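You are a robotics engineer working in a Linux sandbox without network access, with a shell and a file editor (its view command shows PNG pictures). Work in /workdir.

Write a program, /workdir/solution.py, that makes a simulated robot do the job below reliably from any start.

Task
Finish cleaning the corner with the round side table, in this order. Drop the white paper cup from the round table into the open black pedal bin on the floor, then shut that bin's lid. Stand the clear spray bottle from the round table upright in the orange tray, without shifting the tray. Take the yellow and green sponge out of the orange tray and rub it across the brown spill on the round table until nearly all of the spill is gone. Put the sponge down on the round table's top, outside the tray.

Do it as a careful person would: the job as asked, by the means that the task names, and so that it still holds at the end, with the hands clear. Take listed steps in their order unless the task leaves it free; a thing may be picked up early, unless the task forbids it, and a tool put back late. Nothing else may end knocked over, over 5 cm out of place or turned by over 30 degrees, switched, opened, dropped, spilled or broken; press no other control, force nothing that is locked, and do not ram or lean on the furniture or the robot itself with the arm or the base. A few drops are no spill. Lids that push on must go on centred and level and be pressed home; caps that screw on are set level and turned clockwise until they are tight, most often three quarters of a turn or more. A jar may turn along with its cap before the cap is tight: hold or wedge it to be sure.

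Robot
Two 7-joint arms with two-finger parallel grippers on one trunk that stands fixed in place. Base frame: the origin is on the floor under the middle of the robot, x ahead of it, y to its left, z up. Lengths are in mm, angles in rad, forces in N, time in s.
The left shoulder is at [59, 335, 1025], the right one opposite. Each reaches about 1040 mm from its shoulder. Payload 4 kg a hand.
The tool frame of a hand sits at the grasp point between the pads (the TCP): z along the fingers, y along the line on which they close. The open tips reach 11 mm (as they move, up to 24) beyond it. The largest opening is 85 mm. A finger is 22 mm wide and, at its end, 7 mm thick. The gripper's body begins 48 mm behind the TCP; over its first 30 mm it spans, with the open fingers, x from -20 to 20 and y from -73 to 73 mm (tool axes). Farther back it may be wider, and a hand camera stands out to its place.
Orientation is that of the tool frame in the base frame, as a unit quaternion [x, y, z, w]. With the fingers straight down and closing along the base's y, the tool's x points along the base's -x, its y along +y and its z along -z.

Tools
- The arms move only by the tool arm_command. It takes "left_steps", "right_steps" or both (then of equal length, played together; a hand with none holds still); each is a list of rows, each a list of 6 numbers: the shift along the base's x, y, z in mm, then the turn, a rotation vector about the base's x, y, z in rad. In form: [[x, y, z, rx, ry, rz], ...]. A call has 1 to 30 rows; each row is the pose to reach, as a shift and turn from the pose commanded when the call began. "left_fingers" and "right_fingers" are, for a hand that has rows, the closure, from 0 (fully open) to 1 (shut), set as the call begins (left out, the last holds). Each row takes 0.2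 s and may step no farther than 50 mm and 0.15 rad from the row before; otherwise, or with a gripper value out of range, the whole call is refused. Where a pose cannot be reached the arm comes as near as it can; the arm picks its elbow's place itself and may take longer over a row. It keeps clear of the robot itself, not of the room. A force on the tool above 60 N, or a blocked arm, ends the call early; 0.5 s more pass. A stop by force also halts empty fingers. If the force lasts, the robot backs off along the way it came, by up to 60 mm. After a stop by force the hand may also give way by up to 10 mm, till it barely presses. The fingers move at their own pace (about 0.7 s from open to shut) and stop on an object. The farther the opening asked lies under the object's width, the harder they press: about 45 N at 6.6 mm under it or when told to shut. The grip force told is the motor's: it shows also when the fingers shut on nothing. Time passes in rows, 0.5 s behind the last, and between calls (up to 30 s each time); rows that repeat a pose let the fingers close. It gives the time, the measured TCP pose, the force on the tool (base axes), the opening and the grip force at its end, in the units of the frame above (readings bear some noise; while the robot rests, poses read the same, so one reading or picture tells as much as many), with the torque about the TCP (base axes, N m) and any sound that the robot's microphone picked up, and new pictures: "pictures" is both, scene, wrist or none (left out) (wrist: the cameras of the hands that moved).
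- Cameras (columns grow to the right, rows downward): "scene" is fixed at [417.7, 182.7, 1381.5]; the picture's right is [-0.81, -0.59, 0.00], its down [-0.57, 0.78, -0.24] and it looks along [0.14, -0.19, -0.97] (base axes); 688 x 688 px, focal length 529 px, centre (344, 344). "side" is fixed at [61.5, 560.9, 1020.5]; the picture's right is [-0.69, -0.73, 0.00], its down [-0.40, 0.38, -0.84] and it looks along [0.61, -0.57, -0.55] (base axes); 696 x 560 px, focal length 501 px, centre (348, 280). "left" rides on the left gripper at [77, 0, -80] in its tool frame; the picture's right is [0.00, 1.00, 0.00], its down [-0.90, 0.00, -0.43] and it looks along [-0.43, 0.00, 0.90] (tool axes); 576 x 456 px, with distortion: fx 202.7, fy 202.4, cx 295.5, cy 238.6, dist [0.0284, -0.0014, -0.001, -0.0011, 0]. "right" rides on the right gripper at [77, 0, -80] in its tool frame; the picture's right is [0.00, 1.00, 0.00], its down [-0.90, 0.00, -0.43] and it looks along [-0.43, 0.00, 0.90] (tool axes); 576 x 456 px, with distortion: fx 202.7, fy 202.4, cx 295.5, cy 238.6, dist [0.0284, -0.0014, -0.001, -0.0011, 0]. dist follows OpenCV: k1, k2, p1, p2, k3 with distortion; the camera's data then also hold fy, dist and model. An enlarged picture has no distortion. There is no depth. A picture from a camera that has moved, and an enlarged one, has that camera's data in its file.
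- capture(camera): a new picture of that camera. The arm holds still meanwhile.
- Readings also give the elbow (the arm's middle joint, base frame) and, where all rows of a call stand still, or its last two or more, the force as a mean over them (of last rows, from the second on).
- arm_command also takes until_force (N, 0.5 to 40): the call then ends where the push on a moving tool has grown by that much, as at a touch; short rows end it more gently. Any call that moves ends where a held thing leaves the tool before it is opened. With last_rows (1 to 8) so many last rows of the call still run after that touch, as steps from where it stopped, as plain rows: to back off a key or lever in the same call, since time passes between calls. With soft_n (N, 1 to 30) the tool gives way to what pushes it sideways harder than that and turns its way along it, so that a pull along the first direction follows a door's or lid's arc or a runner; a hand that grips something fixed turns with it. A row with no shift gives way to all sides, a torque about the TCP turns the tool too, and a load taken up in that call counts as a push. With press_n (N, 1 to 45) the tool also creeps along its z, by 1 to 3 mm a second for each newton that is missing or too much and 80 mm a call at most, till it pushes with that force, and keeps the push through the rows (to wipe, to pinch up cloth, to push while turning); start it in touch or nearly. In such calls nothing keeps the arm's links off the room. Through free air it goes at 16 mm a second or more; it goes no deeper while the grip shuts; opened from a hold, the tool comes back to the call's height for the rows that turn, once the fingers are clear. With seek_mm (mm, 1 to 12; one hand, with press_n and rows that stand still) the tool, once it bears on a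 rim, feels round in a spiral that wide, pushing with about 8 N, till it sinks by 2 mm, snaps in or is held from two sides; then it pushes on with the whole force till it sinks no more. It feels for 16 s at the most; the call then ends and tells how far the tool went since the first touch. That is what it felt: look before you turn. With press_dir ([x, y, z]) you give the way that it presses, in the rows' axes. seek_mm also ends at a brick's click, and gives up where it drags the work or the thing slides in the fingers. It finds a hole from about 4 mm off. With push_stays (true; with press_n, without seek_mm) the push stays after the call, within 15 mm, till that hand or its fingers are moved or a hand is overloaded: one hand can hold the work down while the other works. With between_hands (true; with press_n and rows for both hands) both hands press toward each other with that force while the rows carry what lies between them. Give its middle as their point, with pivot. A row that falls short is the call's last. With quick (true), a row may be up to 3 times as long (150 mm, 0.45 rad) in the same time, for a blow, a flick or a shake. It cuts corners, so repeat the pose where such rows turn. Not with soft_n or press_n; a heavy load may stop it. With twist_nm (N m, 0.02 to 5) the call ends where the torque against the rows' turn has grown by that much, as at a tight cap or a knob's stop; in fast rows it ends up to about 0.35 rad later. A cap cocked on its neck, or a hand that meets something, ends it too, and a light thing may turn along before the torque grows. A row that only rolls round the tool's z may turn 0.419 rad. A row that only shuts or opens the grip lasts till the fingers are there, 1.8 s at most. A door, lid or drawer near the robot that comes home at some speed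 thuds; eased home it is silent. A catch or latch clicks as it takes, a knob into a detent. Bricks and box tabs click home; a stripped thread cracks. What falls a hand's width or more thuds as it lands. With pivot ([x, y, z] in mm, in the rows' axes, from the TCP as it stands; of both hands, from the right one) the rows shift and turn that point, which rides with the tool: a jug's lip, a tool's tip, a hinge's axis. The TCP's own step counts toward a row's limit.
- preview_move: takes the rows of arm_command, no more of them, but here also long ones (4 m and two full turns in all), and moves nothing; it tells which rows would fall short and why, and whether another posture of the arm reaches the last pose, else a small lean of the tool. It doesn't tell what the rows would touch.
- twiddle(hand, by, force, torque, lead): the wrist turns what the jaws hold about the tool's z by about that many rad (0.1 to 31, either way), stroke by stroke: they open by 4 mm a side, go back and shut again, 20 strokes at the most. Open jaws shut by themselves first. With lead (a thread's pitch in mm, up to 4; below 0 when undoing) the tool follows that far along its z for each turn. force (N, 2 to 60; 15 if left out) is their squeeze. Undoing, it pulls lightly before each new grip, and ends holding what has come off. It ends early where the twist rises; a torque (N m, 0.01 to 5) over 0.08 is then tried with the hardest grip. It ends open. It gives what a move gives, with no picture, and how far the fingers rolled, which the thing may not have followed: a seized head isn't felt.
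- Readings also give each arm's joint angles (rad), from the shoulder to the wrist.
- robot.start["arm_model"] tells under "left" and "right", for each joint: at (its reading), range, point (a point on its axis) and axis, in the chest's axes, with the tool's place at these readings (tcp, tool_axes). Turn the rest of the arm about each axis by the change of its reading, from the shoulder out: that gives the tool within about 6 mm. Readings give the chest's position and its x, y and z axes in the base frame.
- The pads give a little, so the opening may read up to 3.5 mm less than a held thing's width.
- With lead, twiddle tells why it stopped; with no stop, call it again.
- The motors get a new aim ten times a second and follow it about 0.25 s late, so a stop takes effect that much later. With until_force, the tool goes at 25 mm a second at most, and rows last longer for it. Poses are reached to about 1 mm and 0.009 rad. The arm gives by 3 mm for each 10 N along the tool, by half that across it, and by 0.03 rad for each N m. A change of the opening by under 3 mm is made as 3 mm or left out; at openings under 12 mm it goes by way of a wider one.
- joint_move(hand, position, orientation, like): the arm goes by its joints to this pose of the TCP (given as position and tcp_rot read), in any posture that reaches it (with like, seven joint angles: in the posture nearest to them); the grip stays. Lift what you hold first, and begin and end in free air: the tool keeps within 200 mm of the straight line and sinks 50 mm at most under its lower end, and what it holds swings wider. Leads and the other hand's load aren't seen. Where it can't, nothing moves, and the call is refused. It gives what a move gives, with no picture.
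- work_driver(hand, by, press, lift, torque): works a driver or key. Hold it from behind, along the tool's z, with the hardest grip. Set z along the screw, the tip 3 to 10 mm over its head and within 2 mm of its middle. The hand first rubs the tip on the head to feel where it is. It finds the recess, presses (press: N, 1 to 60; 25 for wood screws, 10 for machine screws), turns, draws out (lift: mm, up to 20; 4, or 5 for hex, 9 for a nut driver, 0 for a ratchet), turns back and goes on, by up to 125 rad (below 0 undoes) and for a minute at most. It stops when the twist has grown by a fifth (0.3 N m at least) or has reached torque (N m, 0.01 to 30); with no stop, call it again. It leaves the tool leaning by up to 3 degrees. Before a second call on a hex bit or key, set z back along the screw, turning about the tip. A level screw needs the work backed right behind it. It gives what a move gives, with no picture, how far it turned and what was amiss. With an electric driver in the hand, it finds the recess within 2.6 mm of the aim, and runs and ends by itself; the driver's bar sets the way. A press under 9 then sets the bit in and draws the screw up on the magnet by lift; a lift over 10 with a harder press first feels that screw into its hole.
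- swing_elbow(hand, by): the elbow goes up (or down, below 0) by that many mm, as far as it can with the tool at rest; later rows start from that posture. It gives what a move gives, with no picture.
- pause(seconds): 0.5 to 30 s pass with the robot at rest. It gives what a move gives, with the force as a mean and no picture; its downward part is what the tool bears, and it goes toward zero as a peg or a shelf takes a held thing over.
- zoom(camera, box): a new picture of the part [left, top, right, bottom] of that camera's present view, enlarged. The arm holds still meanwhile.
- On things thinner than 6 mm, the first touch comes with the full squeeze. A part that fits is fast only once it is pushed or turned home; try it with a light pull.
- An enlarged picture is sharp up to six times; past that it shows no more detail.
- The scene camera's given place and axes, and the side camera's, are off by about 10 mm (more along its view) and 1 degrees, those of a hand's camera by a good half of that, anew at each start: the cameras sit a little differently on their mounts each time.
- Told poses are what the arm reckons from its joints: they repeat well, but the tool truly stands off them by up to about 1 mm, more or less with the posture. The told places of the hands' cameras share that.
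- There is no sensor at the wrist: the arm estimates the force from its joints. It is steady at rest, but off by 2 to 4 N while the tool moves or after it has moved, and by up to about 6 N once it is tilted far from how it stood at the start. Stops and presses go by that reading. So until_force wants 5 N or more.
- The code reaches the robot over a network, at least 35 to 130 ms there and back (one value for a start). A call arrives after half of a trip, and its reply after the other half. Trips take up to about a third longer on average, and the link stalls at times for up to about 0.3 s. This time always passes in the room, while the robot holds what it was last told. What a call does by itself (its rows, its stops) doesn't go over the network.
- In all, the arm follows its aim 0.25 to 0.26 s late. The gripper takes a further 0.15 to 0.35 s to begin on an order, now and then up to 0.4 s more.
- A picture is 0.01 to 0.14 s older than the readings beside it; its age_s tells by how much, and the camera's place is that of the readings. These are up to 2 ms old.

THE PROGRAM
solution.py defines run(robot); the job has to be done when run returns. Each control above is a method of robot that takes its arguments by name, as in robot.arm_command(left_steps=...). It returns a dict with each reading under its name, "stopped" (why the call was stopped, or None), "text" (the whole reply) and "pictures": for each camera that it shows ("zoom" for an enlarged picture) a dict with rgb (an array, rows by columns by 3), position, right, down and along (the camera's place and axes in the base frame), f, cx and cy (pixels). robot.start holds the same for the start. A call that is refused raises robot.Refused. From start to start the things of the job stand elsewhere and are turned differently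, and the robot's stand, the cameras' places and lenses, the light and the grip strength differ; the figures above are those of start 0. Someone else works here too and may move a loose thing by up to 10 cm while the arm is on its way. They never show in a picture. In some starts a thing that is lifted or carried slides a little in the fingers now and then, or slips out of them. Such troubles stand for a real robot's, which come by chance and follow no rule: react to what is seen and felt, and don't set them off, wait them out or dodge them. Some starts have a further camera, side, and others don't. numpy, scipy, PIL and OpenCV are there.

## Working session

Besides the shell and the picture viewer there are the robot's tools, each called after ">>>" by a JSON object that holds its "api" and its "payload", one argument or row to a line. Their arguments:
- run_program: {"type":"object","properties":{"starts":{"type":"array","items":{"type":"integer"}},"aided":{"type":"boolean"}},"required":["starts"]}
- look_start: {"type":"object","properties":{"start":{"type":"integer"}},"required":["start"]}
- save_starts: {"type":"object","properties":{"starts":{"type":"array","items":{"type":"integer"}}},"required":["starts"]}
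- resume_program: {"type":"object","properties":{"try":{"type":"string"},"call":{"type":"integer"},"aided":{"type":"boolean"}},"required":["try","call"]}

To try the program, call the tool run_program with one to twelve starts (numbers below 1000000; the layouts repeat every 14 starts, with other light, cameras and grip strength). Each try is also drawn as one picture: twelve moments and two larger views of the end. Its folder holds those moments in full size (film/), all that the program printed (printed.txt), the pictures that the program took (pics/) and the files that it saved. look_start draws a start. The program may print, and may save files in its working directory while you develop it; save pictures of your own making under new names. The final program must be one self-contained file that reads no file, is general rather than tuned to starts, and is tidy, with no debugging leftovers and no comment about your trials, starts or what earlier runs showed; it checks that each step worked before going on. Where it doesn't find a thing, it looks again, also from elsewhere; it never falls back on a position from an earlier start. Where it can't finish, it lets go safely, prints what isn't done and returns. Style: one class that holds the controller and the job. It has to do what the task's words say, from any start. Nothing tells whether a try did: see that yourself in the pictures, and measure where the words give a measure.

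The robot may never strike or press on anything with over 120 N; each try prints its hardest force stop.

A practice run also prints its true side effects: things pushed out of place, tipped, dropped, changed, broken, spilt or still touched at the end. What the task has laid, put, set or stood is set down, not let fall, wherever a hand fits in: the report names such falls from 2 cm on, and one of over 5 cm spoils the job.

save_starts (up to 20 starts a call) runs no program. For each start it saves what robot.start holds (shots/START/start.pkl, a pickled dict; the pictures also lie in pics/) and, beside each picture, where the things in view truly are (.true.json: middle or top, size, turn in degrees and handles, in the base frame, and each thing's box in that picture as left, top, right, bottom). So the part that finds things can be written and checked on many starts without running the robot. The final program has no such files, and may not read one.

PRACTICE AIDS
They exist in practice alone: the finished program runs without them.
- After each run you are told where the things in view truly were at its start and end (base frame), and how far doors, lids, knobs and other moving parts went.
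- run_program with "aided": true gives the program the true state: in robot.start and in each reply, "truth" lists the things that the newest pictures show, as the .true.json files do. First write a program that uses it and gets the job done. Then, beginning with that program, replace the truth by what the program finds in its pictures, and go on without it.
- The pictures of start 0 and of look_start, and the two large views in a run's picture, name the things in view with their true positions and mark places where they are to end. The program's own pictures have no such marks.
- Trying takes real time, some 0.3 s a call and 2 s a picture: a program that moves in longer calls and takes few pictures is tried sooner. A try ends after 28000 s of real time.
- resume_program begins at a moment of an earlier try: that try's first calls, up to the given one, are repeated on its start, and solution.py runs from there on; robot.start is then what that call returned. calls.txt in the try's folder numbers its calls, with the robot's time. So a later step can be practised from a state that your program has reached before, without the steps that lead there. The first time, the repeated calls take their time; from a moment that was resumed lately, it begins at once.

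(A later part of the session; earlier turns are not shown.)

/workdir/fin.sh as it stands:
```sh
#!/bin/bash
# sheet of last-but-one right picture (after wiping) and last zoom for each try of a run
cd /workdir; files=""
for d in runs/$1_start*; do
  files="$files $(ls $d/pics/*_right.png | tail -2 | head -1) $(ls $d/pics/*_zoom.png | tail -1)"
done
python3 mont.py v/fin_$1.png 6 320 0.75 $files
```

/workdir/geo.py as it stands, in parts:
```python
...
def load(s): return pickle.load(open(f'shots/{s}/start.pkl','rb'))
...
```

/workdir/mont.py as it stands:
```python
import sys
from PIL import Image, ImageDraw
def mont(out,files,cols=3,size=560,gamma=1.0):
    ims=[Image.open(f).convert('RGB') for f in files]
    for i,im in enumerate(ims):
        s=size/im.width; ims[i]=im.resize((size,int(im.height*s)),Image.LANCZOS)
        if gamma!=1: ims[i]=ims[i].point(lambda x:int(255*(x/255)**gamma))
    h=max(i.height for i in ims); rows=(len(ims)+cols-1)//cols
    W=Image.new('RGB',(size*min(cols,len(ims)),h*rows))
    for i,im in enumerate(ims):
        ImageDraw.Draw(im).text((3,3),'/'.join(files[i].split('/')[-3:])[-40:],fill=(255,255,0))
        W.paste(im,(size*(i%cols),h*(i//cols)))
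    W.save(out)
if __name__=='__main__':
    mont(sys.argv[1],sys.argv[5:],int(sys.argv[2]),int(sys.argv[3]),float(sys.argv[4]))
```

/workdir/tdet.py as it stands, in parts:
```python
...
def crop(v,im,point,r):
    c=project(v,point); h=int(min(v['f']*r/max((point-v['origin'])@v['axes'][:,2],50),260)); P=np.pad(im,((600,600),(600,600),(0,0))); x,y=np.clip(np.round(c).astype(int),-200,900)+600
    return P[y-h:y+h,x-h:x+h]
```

>>> {"api": "run_program", "payload": {
  "starts": [210,211,282,213,214,215,216,217,218,219,220,222]
}}

```text
start 210: the program ran to its end; ended at 250 s after 149 calls; force stops 0; side effects: none; picture: runs/038_start210/film.png
truly, at the start (base frame, mm): used paper cup middle [580.0, -124.0, 556.0], turned -56.0 degrees; inner pail middle [536.0, 225.0, 173.0], turned -42.0 degrees; floor bin lid middle [653.0, 355.0, 427.0], turned to 98.0 degrees (shut 0.0, open 98.0); spray bottle middle [672.0, -332.0, 593.0], turned -45.0 degrees; orange tray top [800.0, -36.0, 524.0], turned -57.0 degrees; sponge middle [767.0, 14.0, 540.0]; round side table top [675.0, -220.0, 521.0], turned -45.0 degrees; clear spray bottle trigger middle [653.0, -313.0, 672.0], turned to -0.0 degrees (shut 0.0, open 20.0); spray head middle [666.0, -326.0, 618.0], turned -45.0 degrees; plastic tray middle [800.0, -36.0, 543.0], turned -57.0 degrees
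truly, at the end (base frame, mm): used paper cup middle [586.0, 211.0, 88.0], turned -39.0 degrees; inner pail middle [536.0, 225.0, 173.0], turned -42.0 degrees; floor bin lid middle [549.0, 240.0, 331.0], turned to -0.0 degrees (shut 0.0, open 98.0); spray bottle middle [879.0, -71.0, 596.0], turned -27.0 degrees; orange tray top [800.0, -36.0, 524.0], turned -57.0 degrees; sponge middle [672.0, -212.0, 537.0]; round side table top [675.0, -220.0, 521.0], turned -45.0 degrees
truly, parts that move: floor bin lid turns from 0 (shut) to 98 (open) degrees: 98 at the start, -0 to 98 on the way, -0 at the end; clear spray bottle trigger turns from 0 (shut) to 20 (open) degrees: -0 at the start, -0 to -0 on the way, -0 at the end; floor bin pail handle turns from 0 (shut) to 180 (open) degrees: -0 at the start, -0 to -0 on the way, -0 at the end; floor bin pedal turns from 0 (shut) to 10 (open) degrees: -0 at the start, -0 to -0 on the way, -0 at the end
The corner is clean.

start 211: the program ran to its end; ended at 246 s after 150 calls; force stops 0; side effects: none; picture: runs/038_start211/film.png
truly, at the start (base frame, mm): used paper cup middle [586.0, -142.0, 556.0], turned -16.0 degrees; inner pail middle [536.0, 225.0, 173.0], turned -42.0 degrees; floor bin lid middle [653.0, 355.0, 427.0], turned to 98.0 degrees (shut 0.0, open 98.0); spray bottle middle [672.0, -332.0, 593.0], turned -45.0 degrees; orange tray top [800.0, -36.0, 524.0], turned -57.0 degrees; sponge middle [767.0, 14.0, 540.0]; round side table top [675.0, -220.0, 521.0], turned -45.0 degrees; clear spray bottle trigger middle [653.0, -313.0, 672.0], turned to -0.0 degrees (shut 0.0, open 20.0); spray head middle [666.0, -326.0, 618.0], turned -45.0 degrees; plastic tray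 middle [800.0, -36.0, 543.0], turned -57.0 degrees; round side table middle [813.0, -167.0, 261.0], turned -45.0 degrees
truly, at the end (base frame, mm): used paper cup middle [590.0, 211.0, 88.0], turned -8.0 degrees; inner pail middle [536.0, 225.0, 173.0], turned -42.0 degrees; floor bin lid middle [549.0, 240.0, 331.0], turned to -0.0 degrees (shut 0.0, open 98.0); spray bottle middle [880.0, -71.0, 596.0], turned -28.0 degrees; orange tray top [800.0, -36.0, 524.0], turned -57.0 degrees; sponge middle [669.0, -215.0, 537.0]; round side table top [675.0, -220.0, 521.0], turned -45.0 degrees
truly, parts that move: floor bin lid turns from 0 (shut) to 98 (open) degrees: 98 at the start, -0 to 98 on the way, -0 at the end; clear spray bottle trigger turns from 0 (shut) to 20 (open) degrees: -0 at the start, -0 to -0 on the way, -0 at the end; floor bin pail handle turns from 0 (shut) to 180 (open) degrees: -0 at the start, -0 to -0 on the way, -0 at the end; floor bin pedal turns from 0 (shut) to 10 (open) degrees: -0 at the start, -0 to -0 on the way, -0 at the end
The corner is clean.

start 282: the program ran to its end; ended at 260 s after 151 calls; force stops 0; side effects: none; picture: runs/038_start282/film.png
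truly, at the start (base frame, mm): used paper cup middle [772.0, -243.0, 556.0], turned -127.0 degrees; inner pail middle [571.0, 260.0, 173.0], turned -42.0 degrees; floor bin lid middle [688.0, 390.0, 427.0], turned to 98.0 degrees (shut 0.0, open 98.0); spray bottle middle [707.0, -297.0, 593.0], turned -45.0 degrees; orange tray top [835.0, 0.0, 524.0], turned -57.0 degrees; sponge middle [802.0, 50.0, 540.0]; round side table top [710.0, -185.0, 521.0], turned -45.0 degrees; clear spray bottle trigger middle [689.0, -278.0, 672.0], turned to -0.0 degrees (shut 0.0, open 20.0); spray head middle [701.0, -291.0, 618.0], turned -45.0 degrees
truly, at the end (base frame, mm): used paper cup middle [544.0, 277.0, 88.0], turned -47.0 degrees; inner pail middle [571.0, 260.0, 173.0], turned -42.0 degrees; floor bin lid middle [584.0, 275.0, 331.0], turned to -0.0 degrees (shut 0.0, open 98.0); spray bottle middle [913.0, -32.0, 596.0], turned -19.0 degrees; orange tray top [835.0, 0.0, 524.0], turned -57.0 degrees; sponge middle [706.0, -175.0, 537.0]; round side table top [710.0, -185.0, 521.0], turned -45.0 degrees
truly, parts that move: floor bin lid turns from 0 (shut) to 98 (open) degrees: 98 at the start, -0 to 98 on the way, -0 at the end; clear spray bottle trigger turns from 0 (shut) to 20 (open) degrees: -0 at the start, -0 to -0 on the way, -0 at the end; floor bin pail handle turns from 0 (shut) to 180 (open) degrees: -0 at the start, -0 to -0 on the way, -0 at the end; floor bin pedal turns from 0 (shut) to 10 (open) degrees: -0 at the start, -0 to -0 on the way, -0 at the end
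The corner is clean.

start 213: the program ran to its end; ended at 231 s after 148 calls; force stops 0; side effects: none; picture: runs/038_start213/film.png
truly, at the start (base frame, mm): used paper cup middle [625.0, -78.0, 556.0], turned -8.0 degrees; inner pail middle [571.0, 260.0, 173.0], turned -42.0 degrees; floor bin lid middle [688.0, 390.0, 427.0], turned to 98.0 degrees (shut 0.0, open 98.0); spray bottle middle [707.0, -297.0, 593.0], turned -45.0 degrees; orange tray top [835.0, 0.0, 524.0], turned -57.0 degrees; sponge middle [802.0, 50.0, 540.0]; round side table top [710.0, -185.0, 521.0], turned -45.0 degrees; clear spray bottle trigger middle [689.0, -278.0, 672.0], turned to -0.0 degrees (shut 0.0, open 20.0); spray head middle [701.0, -291.0, 618.0], turned -45.0 degrees; plastic tray middle [835.0, 0.0, 543.0], turned -57.0 degrees
truly, at the end (base frame, mm): used paper cup middle [597.0, 246.0, 88.0], turned 22.0 degrees; inner pail middle [571.0, 260.0, 173.0], turned -42.0 degrees; floor bin lid middle [584.0, 275.0, 331.0], turned to -0.0 degrees (shut 0.0, open 98.0); spray bottle middle [914.0, -35.0, 596.0], turned -20.0 degrees; orange tray top [835.0, 0.0, 524.0], turned -57.0 degrees; sponge middle [705.0, -177.0, 537.0]; round side table top [710.0, -185.0, 521.0], turned -45.0 degrees
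truly, parts that move: floor bin lid turns from 0 (shut) to 98 (open) degrees: 98 at the start, -0 to 98 on the way, -0 at the end; clear spray bottle trigger turns from 0 (shut) to 20 (open) degrees: -0 at the start, -0 to -0 on the way, -0 at the end; floor bin pail handle turns from 0 (shut) to 180 (open) degrees: -0 at the start, -0 to -0 on the way, -0 at the end; floor bin pedal turns from 0 (shut) to 10 (open) degrees: -0 at the start, -0 to -0 on the way, -0 at the end
The corner is clean.

start 214: the program ran to its end; ended at 239 s after 148 calls; force stops 0; side effects: none; picture: runs/038_start214/film.png
truly, at the start (base frame, mm): used paper cup middle [653.0, -96.0, 556.0], turned -41.0 degrees; inner pail middle [607.0, 225.0, 173.0], turned -42.0 degrees; floor bin lid middle [723.0, 355.0, 427.0], turned to 98.0 degrees (shut 0.0, open 98.0); spray bottle middle [743.0, -332.0, 593.0], turned -45.0 degrees; orange tray top [870.0, -36.0, 524.0], turned -57.0 degrees; sponge middle [838.0, 15.0, 540.0]; round side table top [745.0, -220.0, 521.0], turned -45.0 degrees; clear spray bottle trigger middle [724.0, -313.0, 672.0], turned to -0.0 degrees (shut 0.0, open 20.0); spray head middle [737.0, -326.0, 618.0], turned -45.0 degrees
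truly, at the end (base frame, mm): used paper cup middle [650.0, 208.0, 88.0], turned -14.0 degrees; inner pail middle [607.0, 225.0, 173.0], turned -42.0 degrees; floor bin lid middle [620.0, 240.0, 331.0], turned to -0.0 degrees (shut 0.0, open 98.0); spray bottle middle [948.0, -73.0, 596.0], turned -30.0 degrees; orange tray top [871.0, -36.0, 524.0], turned -57.0 degrees; sponge middle [740.0, -214.0, 537.0]; round side table top [745.0, -220.0, 521.0], turned -45.0 degrees
truly, parts that move: floor bin lid turns from 0 (shut) to 98 (open) degrees: 98 at the start, -0 to 98 on the way, -0 at the end; clear spray bottle trigger turns from 0 (shut) to 20 (open) degrees: -0 at the start, -0 to -0 on the way, -0 at the end; floor bin pail handle turns from 0 (shut) to 180 (open) degrees: -0 at the start, -0 to -0 on the way, -0 at the end; floor bin pedal turns from 0 (shut) to 10 (open) degrees: -0 at the start, -0 to -0 on the way, -0 at the end
The corner is clean.

start 215: the program ran to its end; ended at 272 s after 159 calls; force stops 0; side effects: none; picture: runs/038_start215/film.png
truly, at the start (base frame, mm): used paper cup middle [547.0, -155.0, 556.0], turned -146.0 degrees; inner pail middle [501.0, 190.0, 173.0], turned -42.0 degrees; floor bin lid middle [617.0, 320.0, 427.0], turned to 98.0 degrees (shut 0.0, open 98.0); spray bottle middle [637.0, -367.0, 593.0], turned -45.0 degrees; orange tray top [764.0, -71.0, 524.0], turned -57.0 degrees; sponge middle [732.0, -21.0, 540.0]; round side table top [639.0, -256.0, 521.0], turned -45.0 degrees; clear spray bottle trigger middle [618.0, -349.0, 672.0], turned to -0.0 degrees (shut 0.0, open 20.0); spray head middle [631.0, -361.0, 618.0], turned -45.0 degrees; plastic tray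 middle [764.0, -71.0, 543.0], turned -57.0 degrees; round side table middle [777.0, -203.0, 261.0], turned -45.0 degrees
truly, at the end (base frame, mm): used paper cup middle [544.0, 187.0, 88.0], turned -104.0 degrees; inner pail middle [501.0, 190.0, 173.0], turned -42.0 degrees; floor bin lid middle [514.0, 204.0, 331.0], turned to -0.0 degrees (shut 0.0, open 98.0); spray bottle middle [842.0, -106.0, 596.0], turned -26.0 degrees; orange tray top [764.0, -71.0, 524.0], turned -57.0 degrees; sponge middle [636.0, -254.0, 537.0]; round side table top [639.0, -256.0, 521.0], turned -45.0 degrees
truly, parts that move: floor bin lid turns from 0 (shut) to 98 (open) degrees: 98 at the start, -0 to 98 on the way, -0 at the end; clear spray bottle trigger turns from 0 (shut) to 20 (open) degrees: -0 at the start, -0 to -0 on the way, -0 at the end; floor bin pail handle turns from 0 (shut) to 180 (open) degrees: -0 at the start, -0 to -0 on the way, -0 at the end; floor bin pedal turns from 0 (shut) to 10 (open) degrees: -0 at the start, -0 to -0 on the way, -0 at the end
The corner is clean.

start 216: the program ran to its end; ended at 245 s after 150 calls; force stops 0; side effects: none; picture: runs/038_start216/film.png
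truly, at the start (base frame, mm): used paper cup middle [559.0, -95.0, 556.0], turned 17.0 degrees; inner pail middle [501.0, 260.0, 173.0], turned -42.0 degrees; floor bin lid middle [617.0, 390.0, 427.0], turned to 98.0 degrees (shut 0.0, open 98.0); spray bottle middle [636.0, -297.0, 593.0], turned -45.0 degrees; orange tray top [764.0, -1.0, 524.0], turned -57.0 degrees; sponge middle [732.0, 50.0, 540.0]; round side table top [639.0, -185.0, 521.0], turned -45.0 degrees; clear spray bottle trigger middle [618.0, -278.0, 672.0], turned to -0.0 degrees (shut 0.0, open 20.0); spray head middle [630.0, -291.0, 618.0], turned -45.0 degrees; plastic tray middle [764.0, -1.0, 543.0], turned -57.0 degrees; round side table middle [777.0, -132.0, 261.0], turned -45.0 degrees
truly, at the end (base frame, mm): used paper cup middle [530.0, 263.0, 88.0], turned 45.0 degrees; inner pail middle [501.0, 260.0, 173.0], turned -42.0 degrees; floor bin lid middle [514.0, 275.0, 331.0], turned to -0.0 degrees (shut 0.0, open 98.0); spray bottle middle [843.0, -35.0, 596.0], turned -19.0 degrees; orange tray top [764.0, -1.0, 524.0], turned -57.0 degrees; sponge middle [637.0, -176.0, 537.0]; round side table top [639.0, -185.0, 521.0], turned -45.0 degrees
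truly, parts that move: floor bin lid turns from 0 (shut) to 98 (open) degrees: 98 at the start, -0 to 98 on the way, -0 at the end; clear spray bottle trigger turns from 0 (shut) to 20 (open) degrees: -0 at the start, -0 to -0 on the way, -0 at the end; floor bin pail handle turns from 0 (shut) to 180 (open) degrees: -0 at the start, -0 to -0 on the way, -0 at the end; floor bin pedal turns from 0 (shut) to 10 (open) degrees: -0 at the start, -0 to -0 on the way, -0 at the end
The corner is clean.

start 217: the program ran to its end; ended at 259 s after 155 calls; force stops 0; side effects: none; picture: runs/038_start217/film.png
truly, at the start (base frame, mm): used paper cup middle [589.0, -193.0, 556.0], turned 142.0 degrees; inner pail middle [536.0, 154.0, 173.0], turned -42.0 degrees; floor bin lid middle [653.0, 284.0, 427.0], turned to 98.0 degrees (shut 0.0, open 98.0); spray bottle middle [672.0, -403.0, 593.0], turned -45.0 degrees; orange tray top [800.0, -106.0, 524.0], turned -57.0 degrees; sponge middle [767.0, -56.0, 540.0]; round side table top [675.0, -291.0, 521.0], turned -45.0 degrees; clear spray bottle trigger middle [653.0, -384.0, 672.0], turned to -0.0 degrees (shut 0.0, open 20.0); spray head middle [666.0, -397.0, 618.0], turned -45.0 degrees; plastic tray middle [800.0, -106.0, 543.0], turned -57.0 degrees; round side table middle [813.0, -238.0, 261.0], turned -45.0 degrees
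truly, at the end (base frame, mm): used paper cup middle [579.0, 133.0, 88.0], turned 176.0 degrees; inner pail middle [536.0, 154.0, 173.0], turned -42.0 degrees; floor bin lid middle [549.0, 169.0, 331.0], turned to -0.0 degrees (shut 0.0, open 98.0); spray bottle middle [879.0, -141.0, 596.0], turned -28.0 degrees; orange tray top [800.0, -106.0, 524.0], turned -57.0 degrees; sponge middle [674.0, -284.0, 537.0]; round side table top [675.0, -291.0, 521.0], turned -45.0 degrees
truly, parts that move: floor bin lid turns from 0 (shut) to 98 (open) degrees: 98 at the start, -0 to 98 on the way, -0 at the end; clear spray bottle trigger turns from 0 (shut) to 20 (open) degrees: -0 at the start, -0 to -0 on the way, -0 at the end; floor bin pail handle turns from 0 (shut) to 180 (open) degrees: -0 at the start, -0 to -0 on the way, -0 at the end; floor bin pedal turns from 0 (shut) to 10 (open) degrees: -0 at the start, -0 to -0 on the way, -0 at the end
The corner is clean.

start 218: the program ran to its end; ended at 242 s after 148 calls; force stops 0; side effects: none; picture: runs/038_start218/film.png
truly, at the start (base frame, mm): used paper cup middle [619.0, -91.0, 556.0], turned -32.0 degrees; inner pail middle [571.0, 260.0, 173.0], turned -42.0 degrees; floor bin lid middle [688.0, 390.0, 427.0], turned to 98.0 degrees (shut 0.0, open 98.0); spray bottle middle [707.0, -297.0, 593.0], turned -45.0 degrees; orange tray top [835.0, -1.0, 524.0], turned -57.0 degrees; sponge middle [802.0, 50.0, 540.0]; round side table top [710.0, -185.0, 521.0], turned -45.0 degrees; clear spray bottle trigger middle [688.0, -278.0, 672.0], turned to -0.0 degrees (shut 0.0, open 20.0); spray head middle [701.0, -291.0, 618.0], turned -45.0 degrees; plastic tray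 middle [835.0, -1.0, 543.0], turned -57.0 degrees; round side table middle [848.0, -132.0, 261.0], turned -45.0 degrees
truly, at the end (base frame, mm): used paper cup middle [599.0, 244.0, 88.0], turned 0.0 degrees; inner pail middle [571.0, 260.0, 173.0], turned -42.0 degrees; floor bin lid middle [585.0, 275.0, 331.0], turned to -0.0 degrees (shut 0.0, open 98.0); spray bottle middle [914.0, -33.0, 596.0], turned -19.0 degrees; orange tray top [835.0, -1.0, 524.0], turned -57.0 degrees; sponge middle [710.0, -176.0, 537.0]; round side table top [710.0, -185.0, 521.0], turned -45.0 degrees
truly, parts that move: floor bin lid turns from 0 (shut) to 98 (open) degrees: 98 at the start, -0 to 98 on the way, -0 at the end; clear spray bottle trigger turns from 0 (shut) to 20 (open) degrees: -0 at the start, -0 to -0 on the way, -0 at the end; floor bin pail handle turns from 0 (shut) to 180 (open) degrees: -0 at the start, -0 to -0 on the way, -0 at the end; floor bin pedal turns from 0 (shut) to 10 (open) degrees: -0 at the start, -0 to -0 on the way, -0 at the end
The corner is clean.

start 219: the program ran to its end; ended at 267 s after 160 calls; force stops 0; side effects: none; picture: runs/038_start219/film.png
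truly, at the start (base frame, mm): used paper cup middle [571.0, -165.0, 556.0], turned 141.0 degrees; inner pail middle [536.0, 225.0, 173.0], turned -42.0 degrees; floor bin lid middle [653.0, 355.0, 427.0], turned to 98.0 degrees (shut 0.0, open 98.0); spray bottle middle [672.0, -332.0, 593.0], turned -45.0 degrees; orange tray top [800.0, -36.0, 524.0], turned -57.0 degrees; sponge middle [767.0, 14.0, 540.0]; round side table top [675.0, -221.0, 521.0], turned -45.0 degrees; clear spray bottle trigger middle [653.0, -314.0, 672.0], turned to -0.0 degrees (shut 0.0, open 20.0); spray head middle [666.0, -326.0, 618.0], turned -45.0 degrees; plastic tray middle [800.0, -36.0, 543.0], turned -57.0 degrees; round side table middle [812.0, -168.0, 261.0], turned -45.0 degrees
truly, at the end (base frame, mm): used paper cup middle [544.0, 217.0, 88.0], turned -166.0 degrees; inner pail middle [536.0, 225.0, 173.0], turned -42.0 degrees; floor bin lid middle [549.0, 239.0, 331.0], turned to -0.0 degrees (shut 0.0, open 98.0); spray bottle middle [877.0, -69.0, 596.0], turned -28.0 degrees; orange tray top [800.0, -36.0, 524.0], turned -57.0 degrees; sponge middle [677.0, -222.0, 537.0]; round side table top [675.0, -221.0, 521.0], turned -45.0 degrees
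truly, parts that move: floor bin lid turns from 0 (shut) to 98 (open) degrees: 98 at the start, -0 to 98 on the way, -0 at the end; clear spray bottle trigger turns from 0 (shut) to 20 (open) degrees: -0 at the start, -0 to -0 on the way, -0 at the end; floor bin pail handle turns from 0 (shut) to 180 (open) degrees: -0 at the start, -0 to -0 on the way, -0 at the end; floor bin pedal turns from 0 (shut) to 10 (open) degrees: -0 at the start, -0 to -0 on the way, -0 at the end
The corner is clean.

start 220: the program ran to its end; ended at 248 s after 150 calls; force stops 0; side effects: none; picture: runs/038_start220/film.png
truly, at the start (base frame, mm): used paper cup middle [550.0, -114.0, 556.0], turned -143.0 degrees; inner pail middle [501.0, 260.0, 173.0], turned -42.0 degrees; floor bin lid middle [617.0, 390.0, 427.0], turned to 98.0 degrees (shut 0.0, open 98.0); spray bottle middle [637.0, -297.0, 593.0], turned -45.0 degrees; orange tray top [764.0, 0.0, 524.0], turned -57.0 degrees; sponge middle [732.0, 50.0, 540.0]; round side table top [639.0, -185.0, 521.0], turned -45.0 degrees; clear spray bottle trigger middle [618.0, -278.0, 672.0], turned to -0.0 degrees (shut 0.0, open 20.0); spray head middle [630.0, -291.0, 618.0], turned -45.0 degrees
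truly, at the end (base frame, mm): used paper cup middle [520.0, 256.0, 88.0], turned -117.0 degrees; inner pail middle [501.0, 260.0, 173.0], turned -42.0 degrees; floor bin lid middle [514.0, 275.0, 331.0], turned to -0.0 degrees (shut 0.0, open 98.0); spray bottle middle [843.0, -36.0, 596.0], turned -22.0 degrees; orange tray top [764.0, 0.0, 524.0], turned -57.0 degrees; sponge middle [636.0, -179.0, 537.0]; round side table top [639.0, -185.0, 521.0], turned -45.0 degrees
truly, parts that move: floor bin lid turns from 0 (shut) to 98 (open) degrees: 98 at the start, -0 to 98 on the way, -0 at the end; clear spray bottle trigger turns from 0 (shut) to 20 (open) degrees: -0 at the start, -0 to -0 on the way, -0 at the end; floor bin pail handle turns from 0 (shut) to 180 (open) degrees: -0 at the start, -0 to -0 on the way, -0 at the end; floor bin pedal turns from 0 (shut) to 10 (open) degrees: -0 at the start, -0 to -0 on the way, -0 at the end
The corner is clean.

start 222: the program ran to its end; ended at 265 s after 154 calls; force stops 0; side effects: none; picture: runs/038_start222/film.png
truly, at the start (base frame, mm): used paper cup middle [586.0, -189.0, 556.0], turned 71.0 degrees; inner pail middle [536.0, 154.0, 173.0], turned -42.0 degrees; floor bin lid middle [653.0, 284.0, 427.0], turned to 98.0 degrees (shut 0.0, open 98.0); spray bottle middle [672.0, -403.0, 593.0], turned -45.0 degrees; orange tray top [800.0, -106.0, 524.0], turned -57.0 degrees; sponge middle [767.0, -56.0, 540.0]; round side table top [675.0, -291.0, 521.0], turned -45.0 degrees; clear spray bottle trigger middle [653.0, -384.0, 672.0], turned to -0.0 degrees (shut 0.0, open 20.0); spray head middle [666.0, -397.0, 618.0], turned -45.0 degrees; round side table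 middle [813.0, -238.0, 261.0], turned -45.0 degrees; plastic tray middle [800.0, -106.0, 543.0], turned -57.0 degrees
truly, at the end (base frame, mm): used paper cup middle [574.0, 142.0, 88.0], turned 105.0 degrees; inner pail middle [536.0, 154.0, 173.0], turned -42.0 degrees; floor bin lid middle [549.0, 169.0, 331.0], turned to -0.0 degrees (shut 0.0, open 98.0); spray bottle middle [879.0, -140.0, 596.0], turned -29.0 degrees; orange tray top [800.0, -106.0, 524.0], turned -57.0 degrees; sponge middle [674.0, -278.0, 537.0]; round side table top [675.0, -291.0, 521.0], turned -45.0 degrees
truly, parts that move: floor bin lid turns from 0 (shut) to 98 (open) degrees: 98 at the start, -0 to 98 on the way, -0 at the end; clear spray bottle trigger turns from 0 (shut) to 20 (open) degrees: -0 at the start, -0 to -0 on the way, -0 at the end; floor bin pail handle turns from 0 (shut) to 180 (open) degrees: -0 at the start, -0 to -0 on the way, -0 at the end; floor bin pedal turns from 0 (shut) to 10 (open) degrees: -0 at the start, -0 to -0 on the way, -0 at the end
The corner is clean.
```

```bash
cd /workdir; cp solution.py old/solution_038.py; ./fin.sh 038; for s in 213 215 217 219 222; do echo -n "$s: "; awk '{k=substr($4,1,1); printf "%s", k}' runs/038_start$s/calls.txt; echo; done; grep -c pause runs/038_start*/calls.txt | tr '\n' ' '; cmp solution.py runs/038_start222/solution.py && echo same
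python3 - <<'EOF'
import glob,json,numpy as np
from PIL import Image, ImageDraw
W=Image.new('RGB',(12*150,250))
for i,d in enumerate(sorted(glob.glob('runs/038_start*'))):
    prev=None
    for f in sorted(glob.glob(d+'/pics/*_right.json')):
        p=json.load(open(f)); a=np.array(p['along']); pos=np.array(p['position'])
        if prev is not None and -0.82<a[2]<-0.66 and -0.82<prev[1][2]<-0.66 and 695<prev[0][2]<715 and 730<pos[2]<765 and np.linalg.norm(pos-prev[0])>120:
            im=Image.open(f.replace('.json','.png')).convert('RGB').crop((175,0,415,400)).resize((150,250)); ImageDraw.Draw(im).text((2,236),d[-3:],fill=(255,255,0)); W.paste(im,(150*i,0)); break
        prev=(pos,a)
A=Image.open('v/fin_038.png').resize((1800,1200)); B=Image.new('RGB',(1800,1450)); B.paste(A,(0,0)); B.paste(W,(0,1200)); B.save('v/b.png')
EOF
```

```text
213: ajajczpacpacpapacpacpajczapacacacacaapacaapazzcapacaaaapaaapaaczpacacacacaapacaaacpazzpacacacacaaaapaaaacpapacacacacaaaapaaaapaaaapaaaapacpaaaacpazz
215: ajajczpacpacpapacpacpajczapacacacacaapacaapazzcapacaaaapaaapajaczpacacacacaapacaaacpazzpacacacacaaaapaaaacpapacacacacaaaapaaaapaaaapaaaapaaaapacpaaaacpazzpacpa
217: ajajczpacpacpapacpacpajczapacacacacaapacaapazzcapacaaaapaaapajaczpacacacacaapaczaaacpazzpacacacacaaaapaaaacpapacacacacaaaapaaaapaaaapaaaapaaaapacpaaaacpazz
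219: ajajczpacpacpapacpacpajczapacacpacacacacaapaacaapazzcapacaaaapaaapajaczpacacacacaapacaaacpazzpacacacacaaaapaaaacpapacacacacaaaapaaaapaaaapaaaapaaaapacpaaaacpazz
222: ajajczpacpacpapacpacpajczapacacacacaapacaapazzcapacaaaapaaapajaczpacacacacaapacaaacpazzpacacacacaaaapaaaacpapacacacacaaaapaaaapaaaapaaaapaaaapacpaaaacpazz
runs/038_start210/calls.txt:0 runs/038_start211/calls.txt:0 runs/038_start213/calls.txt:0 runs/038_start214/calls.txt:0 runs/038_start215/calls.txt:0 runs/038_start216/calls.txt:0 runs/038_start217/calls.txt:0 runs/038_start218/calls.txt:0 runs/038_start219/calls.txt:0 runs/038_start220/calls.txt:0 runs/038_start222/calls.txt:0 runs/038_start282/calls.txt:0 same
```

View /workdir/v/b.png

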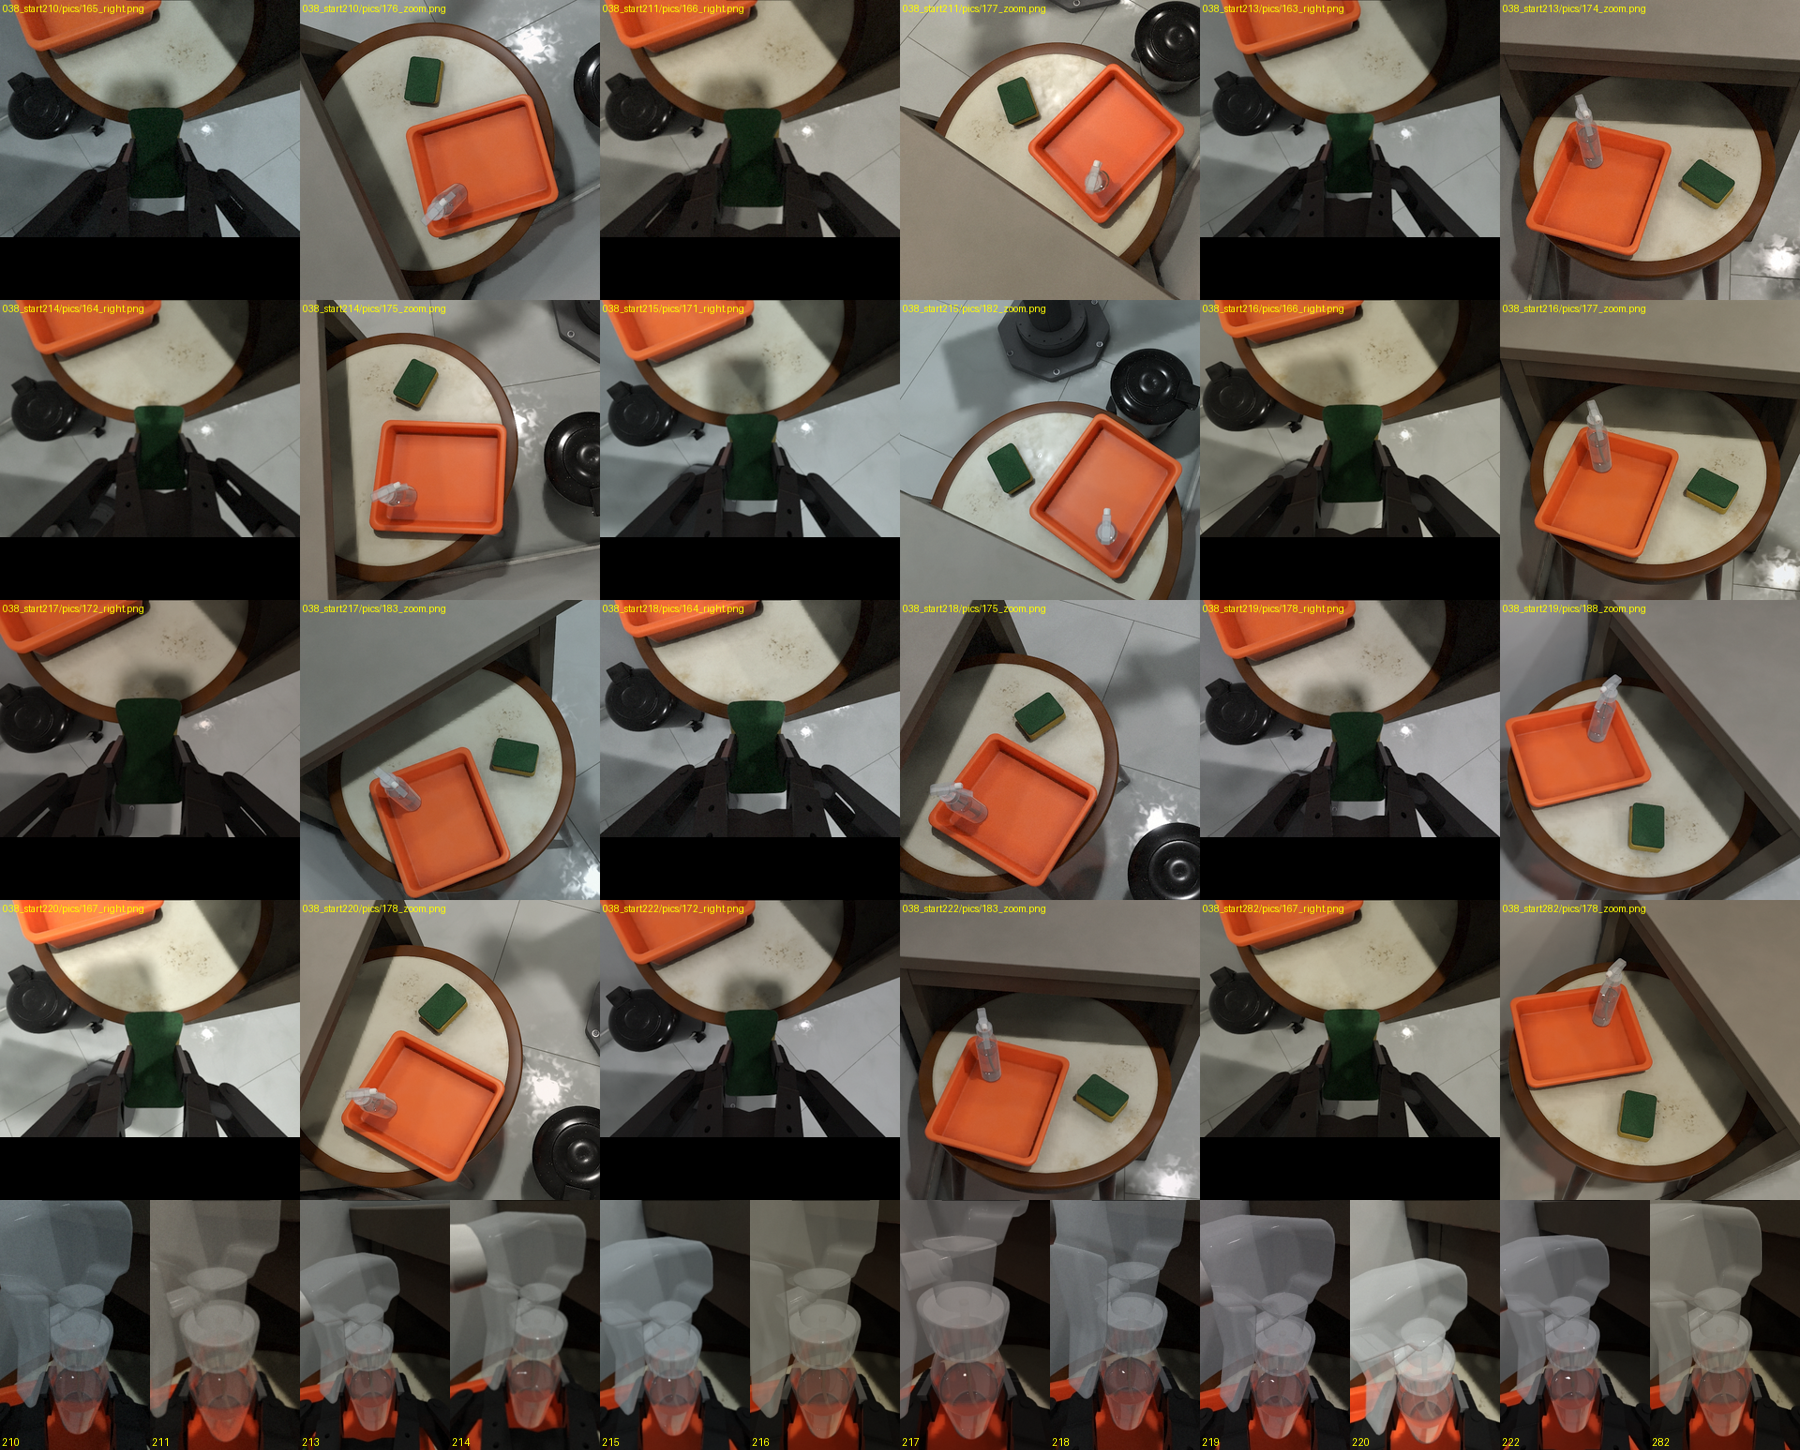

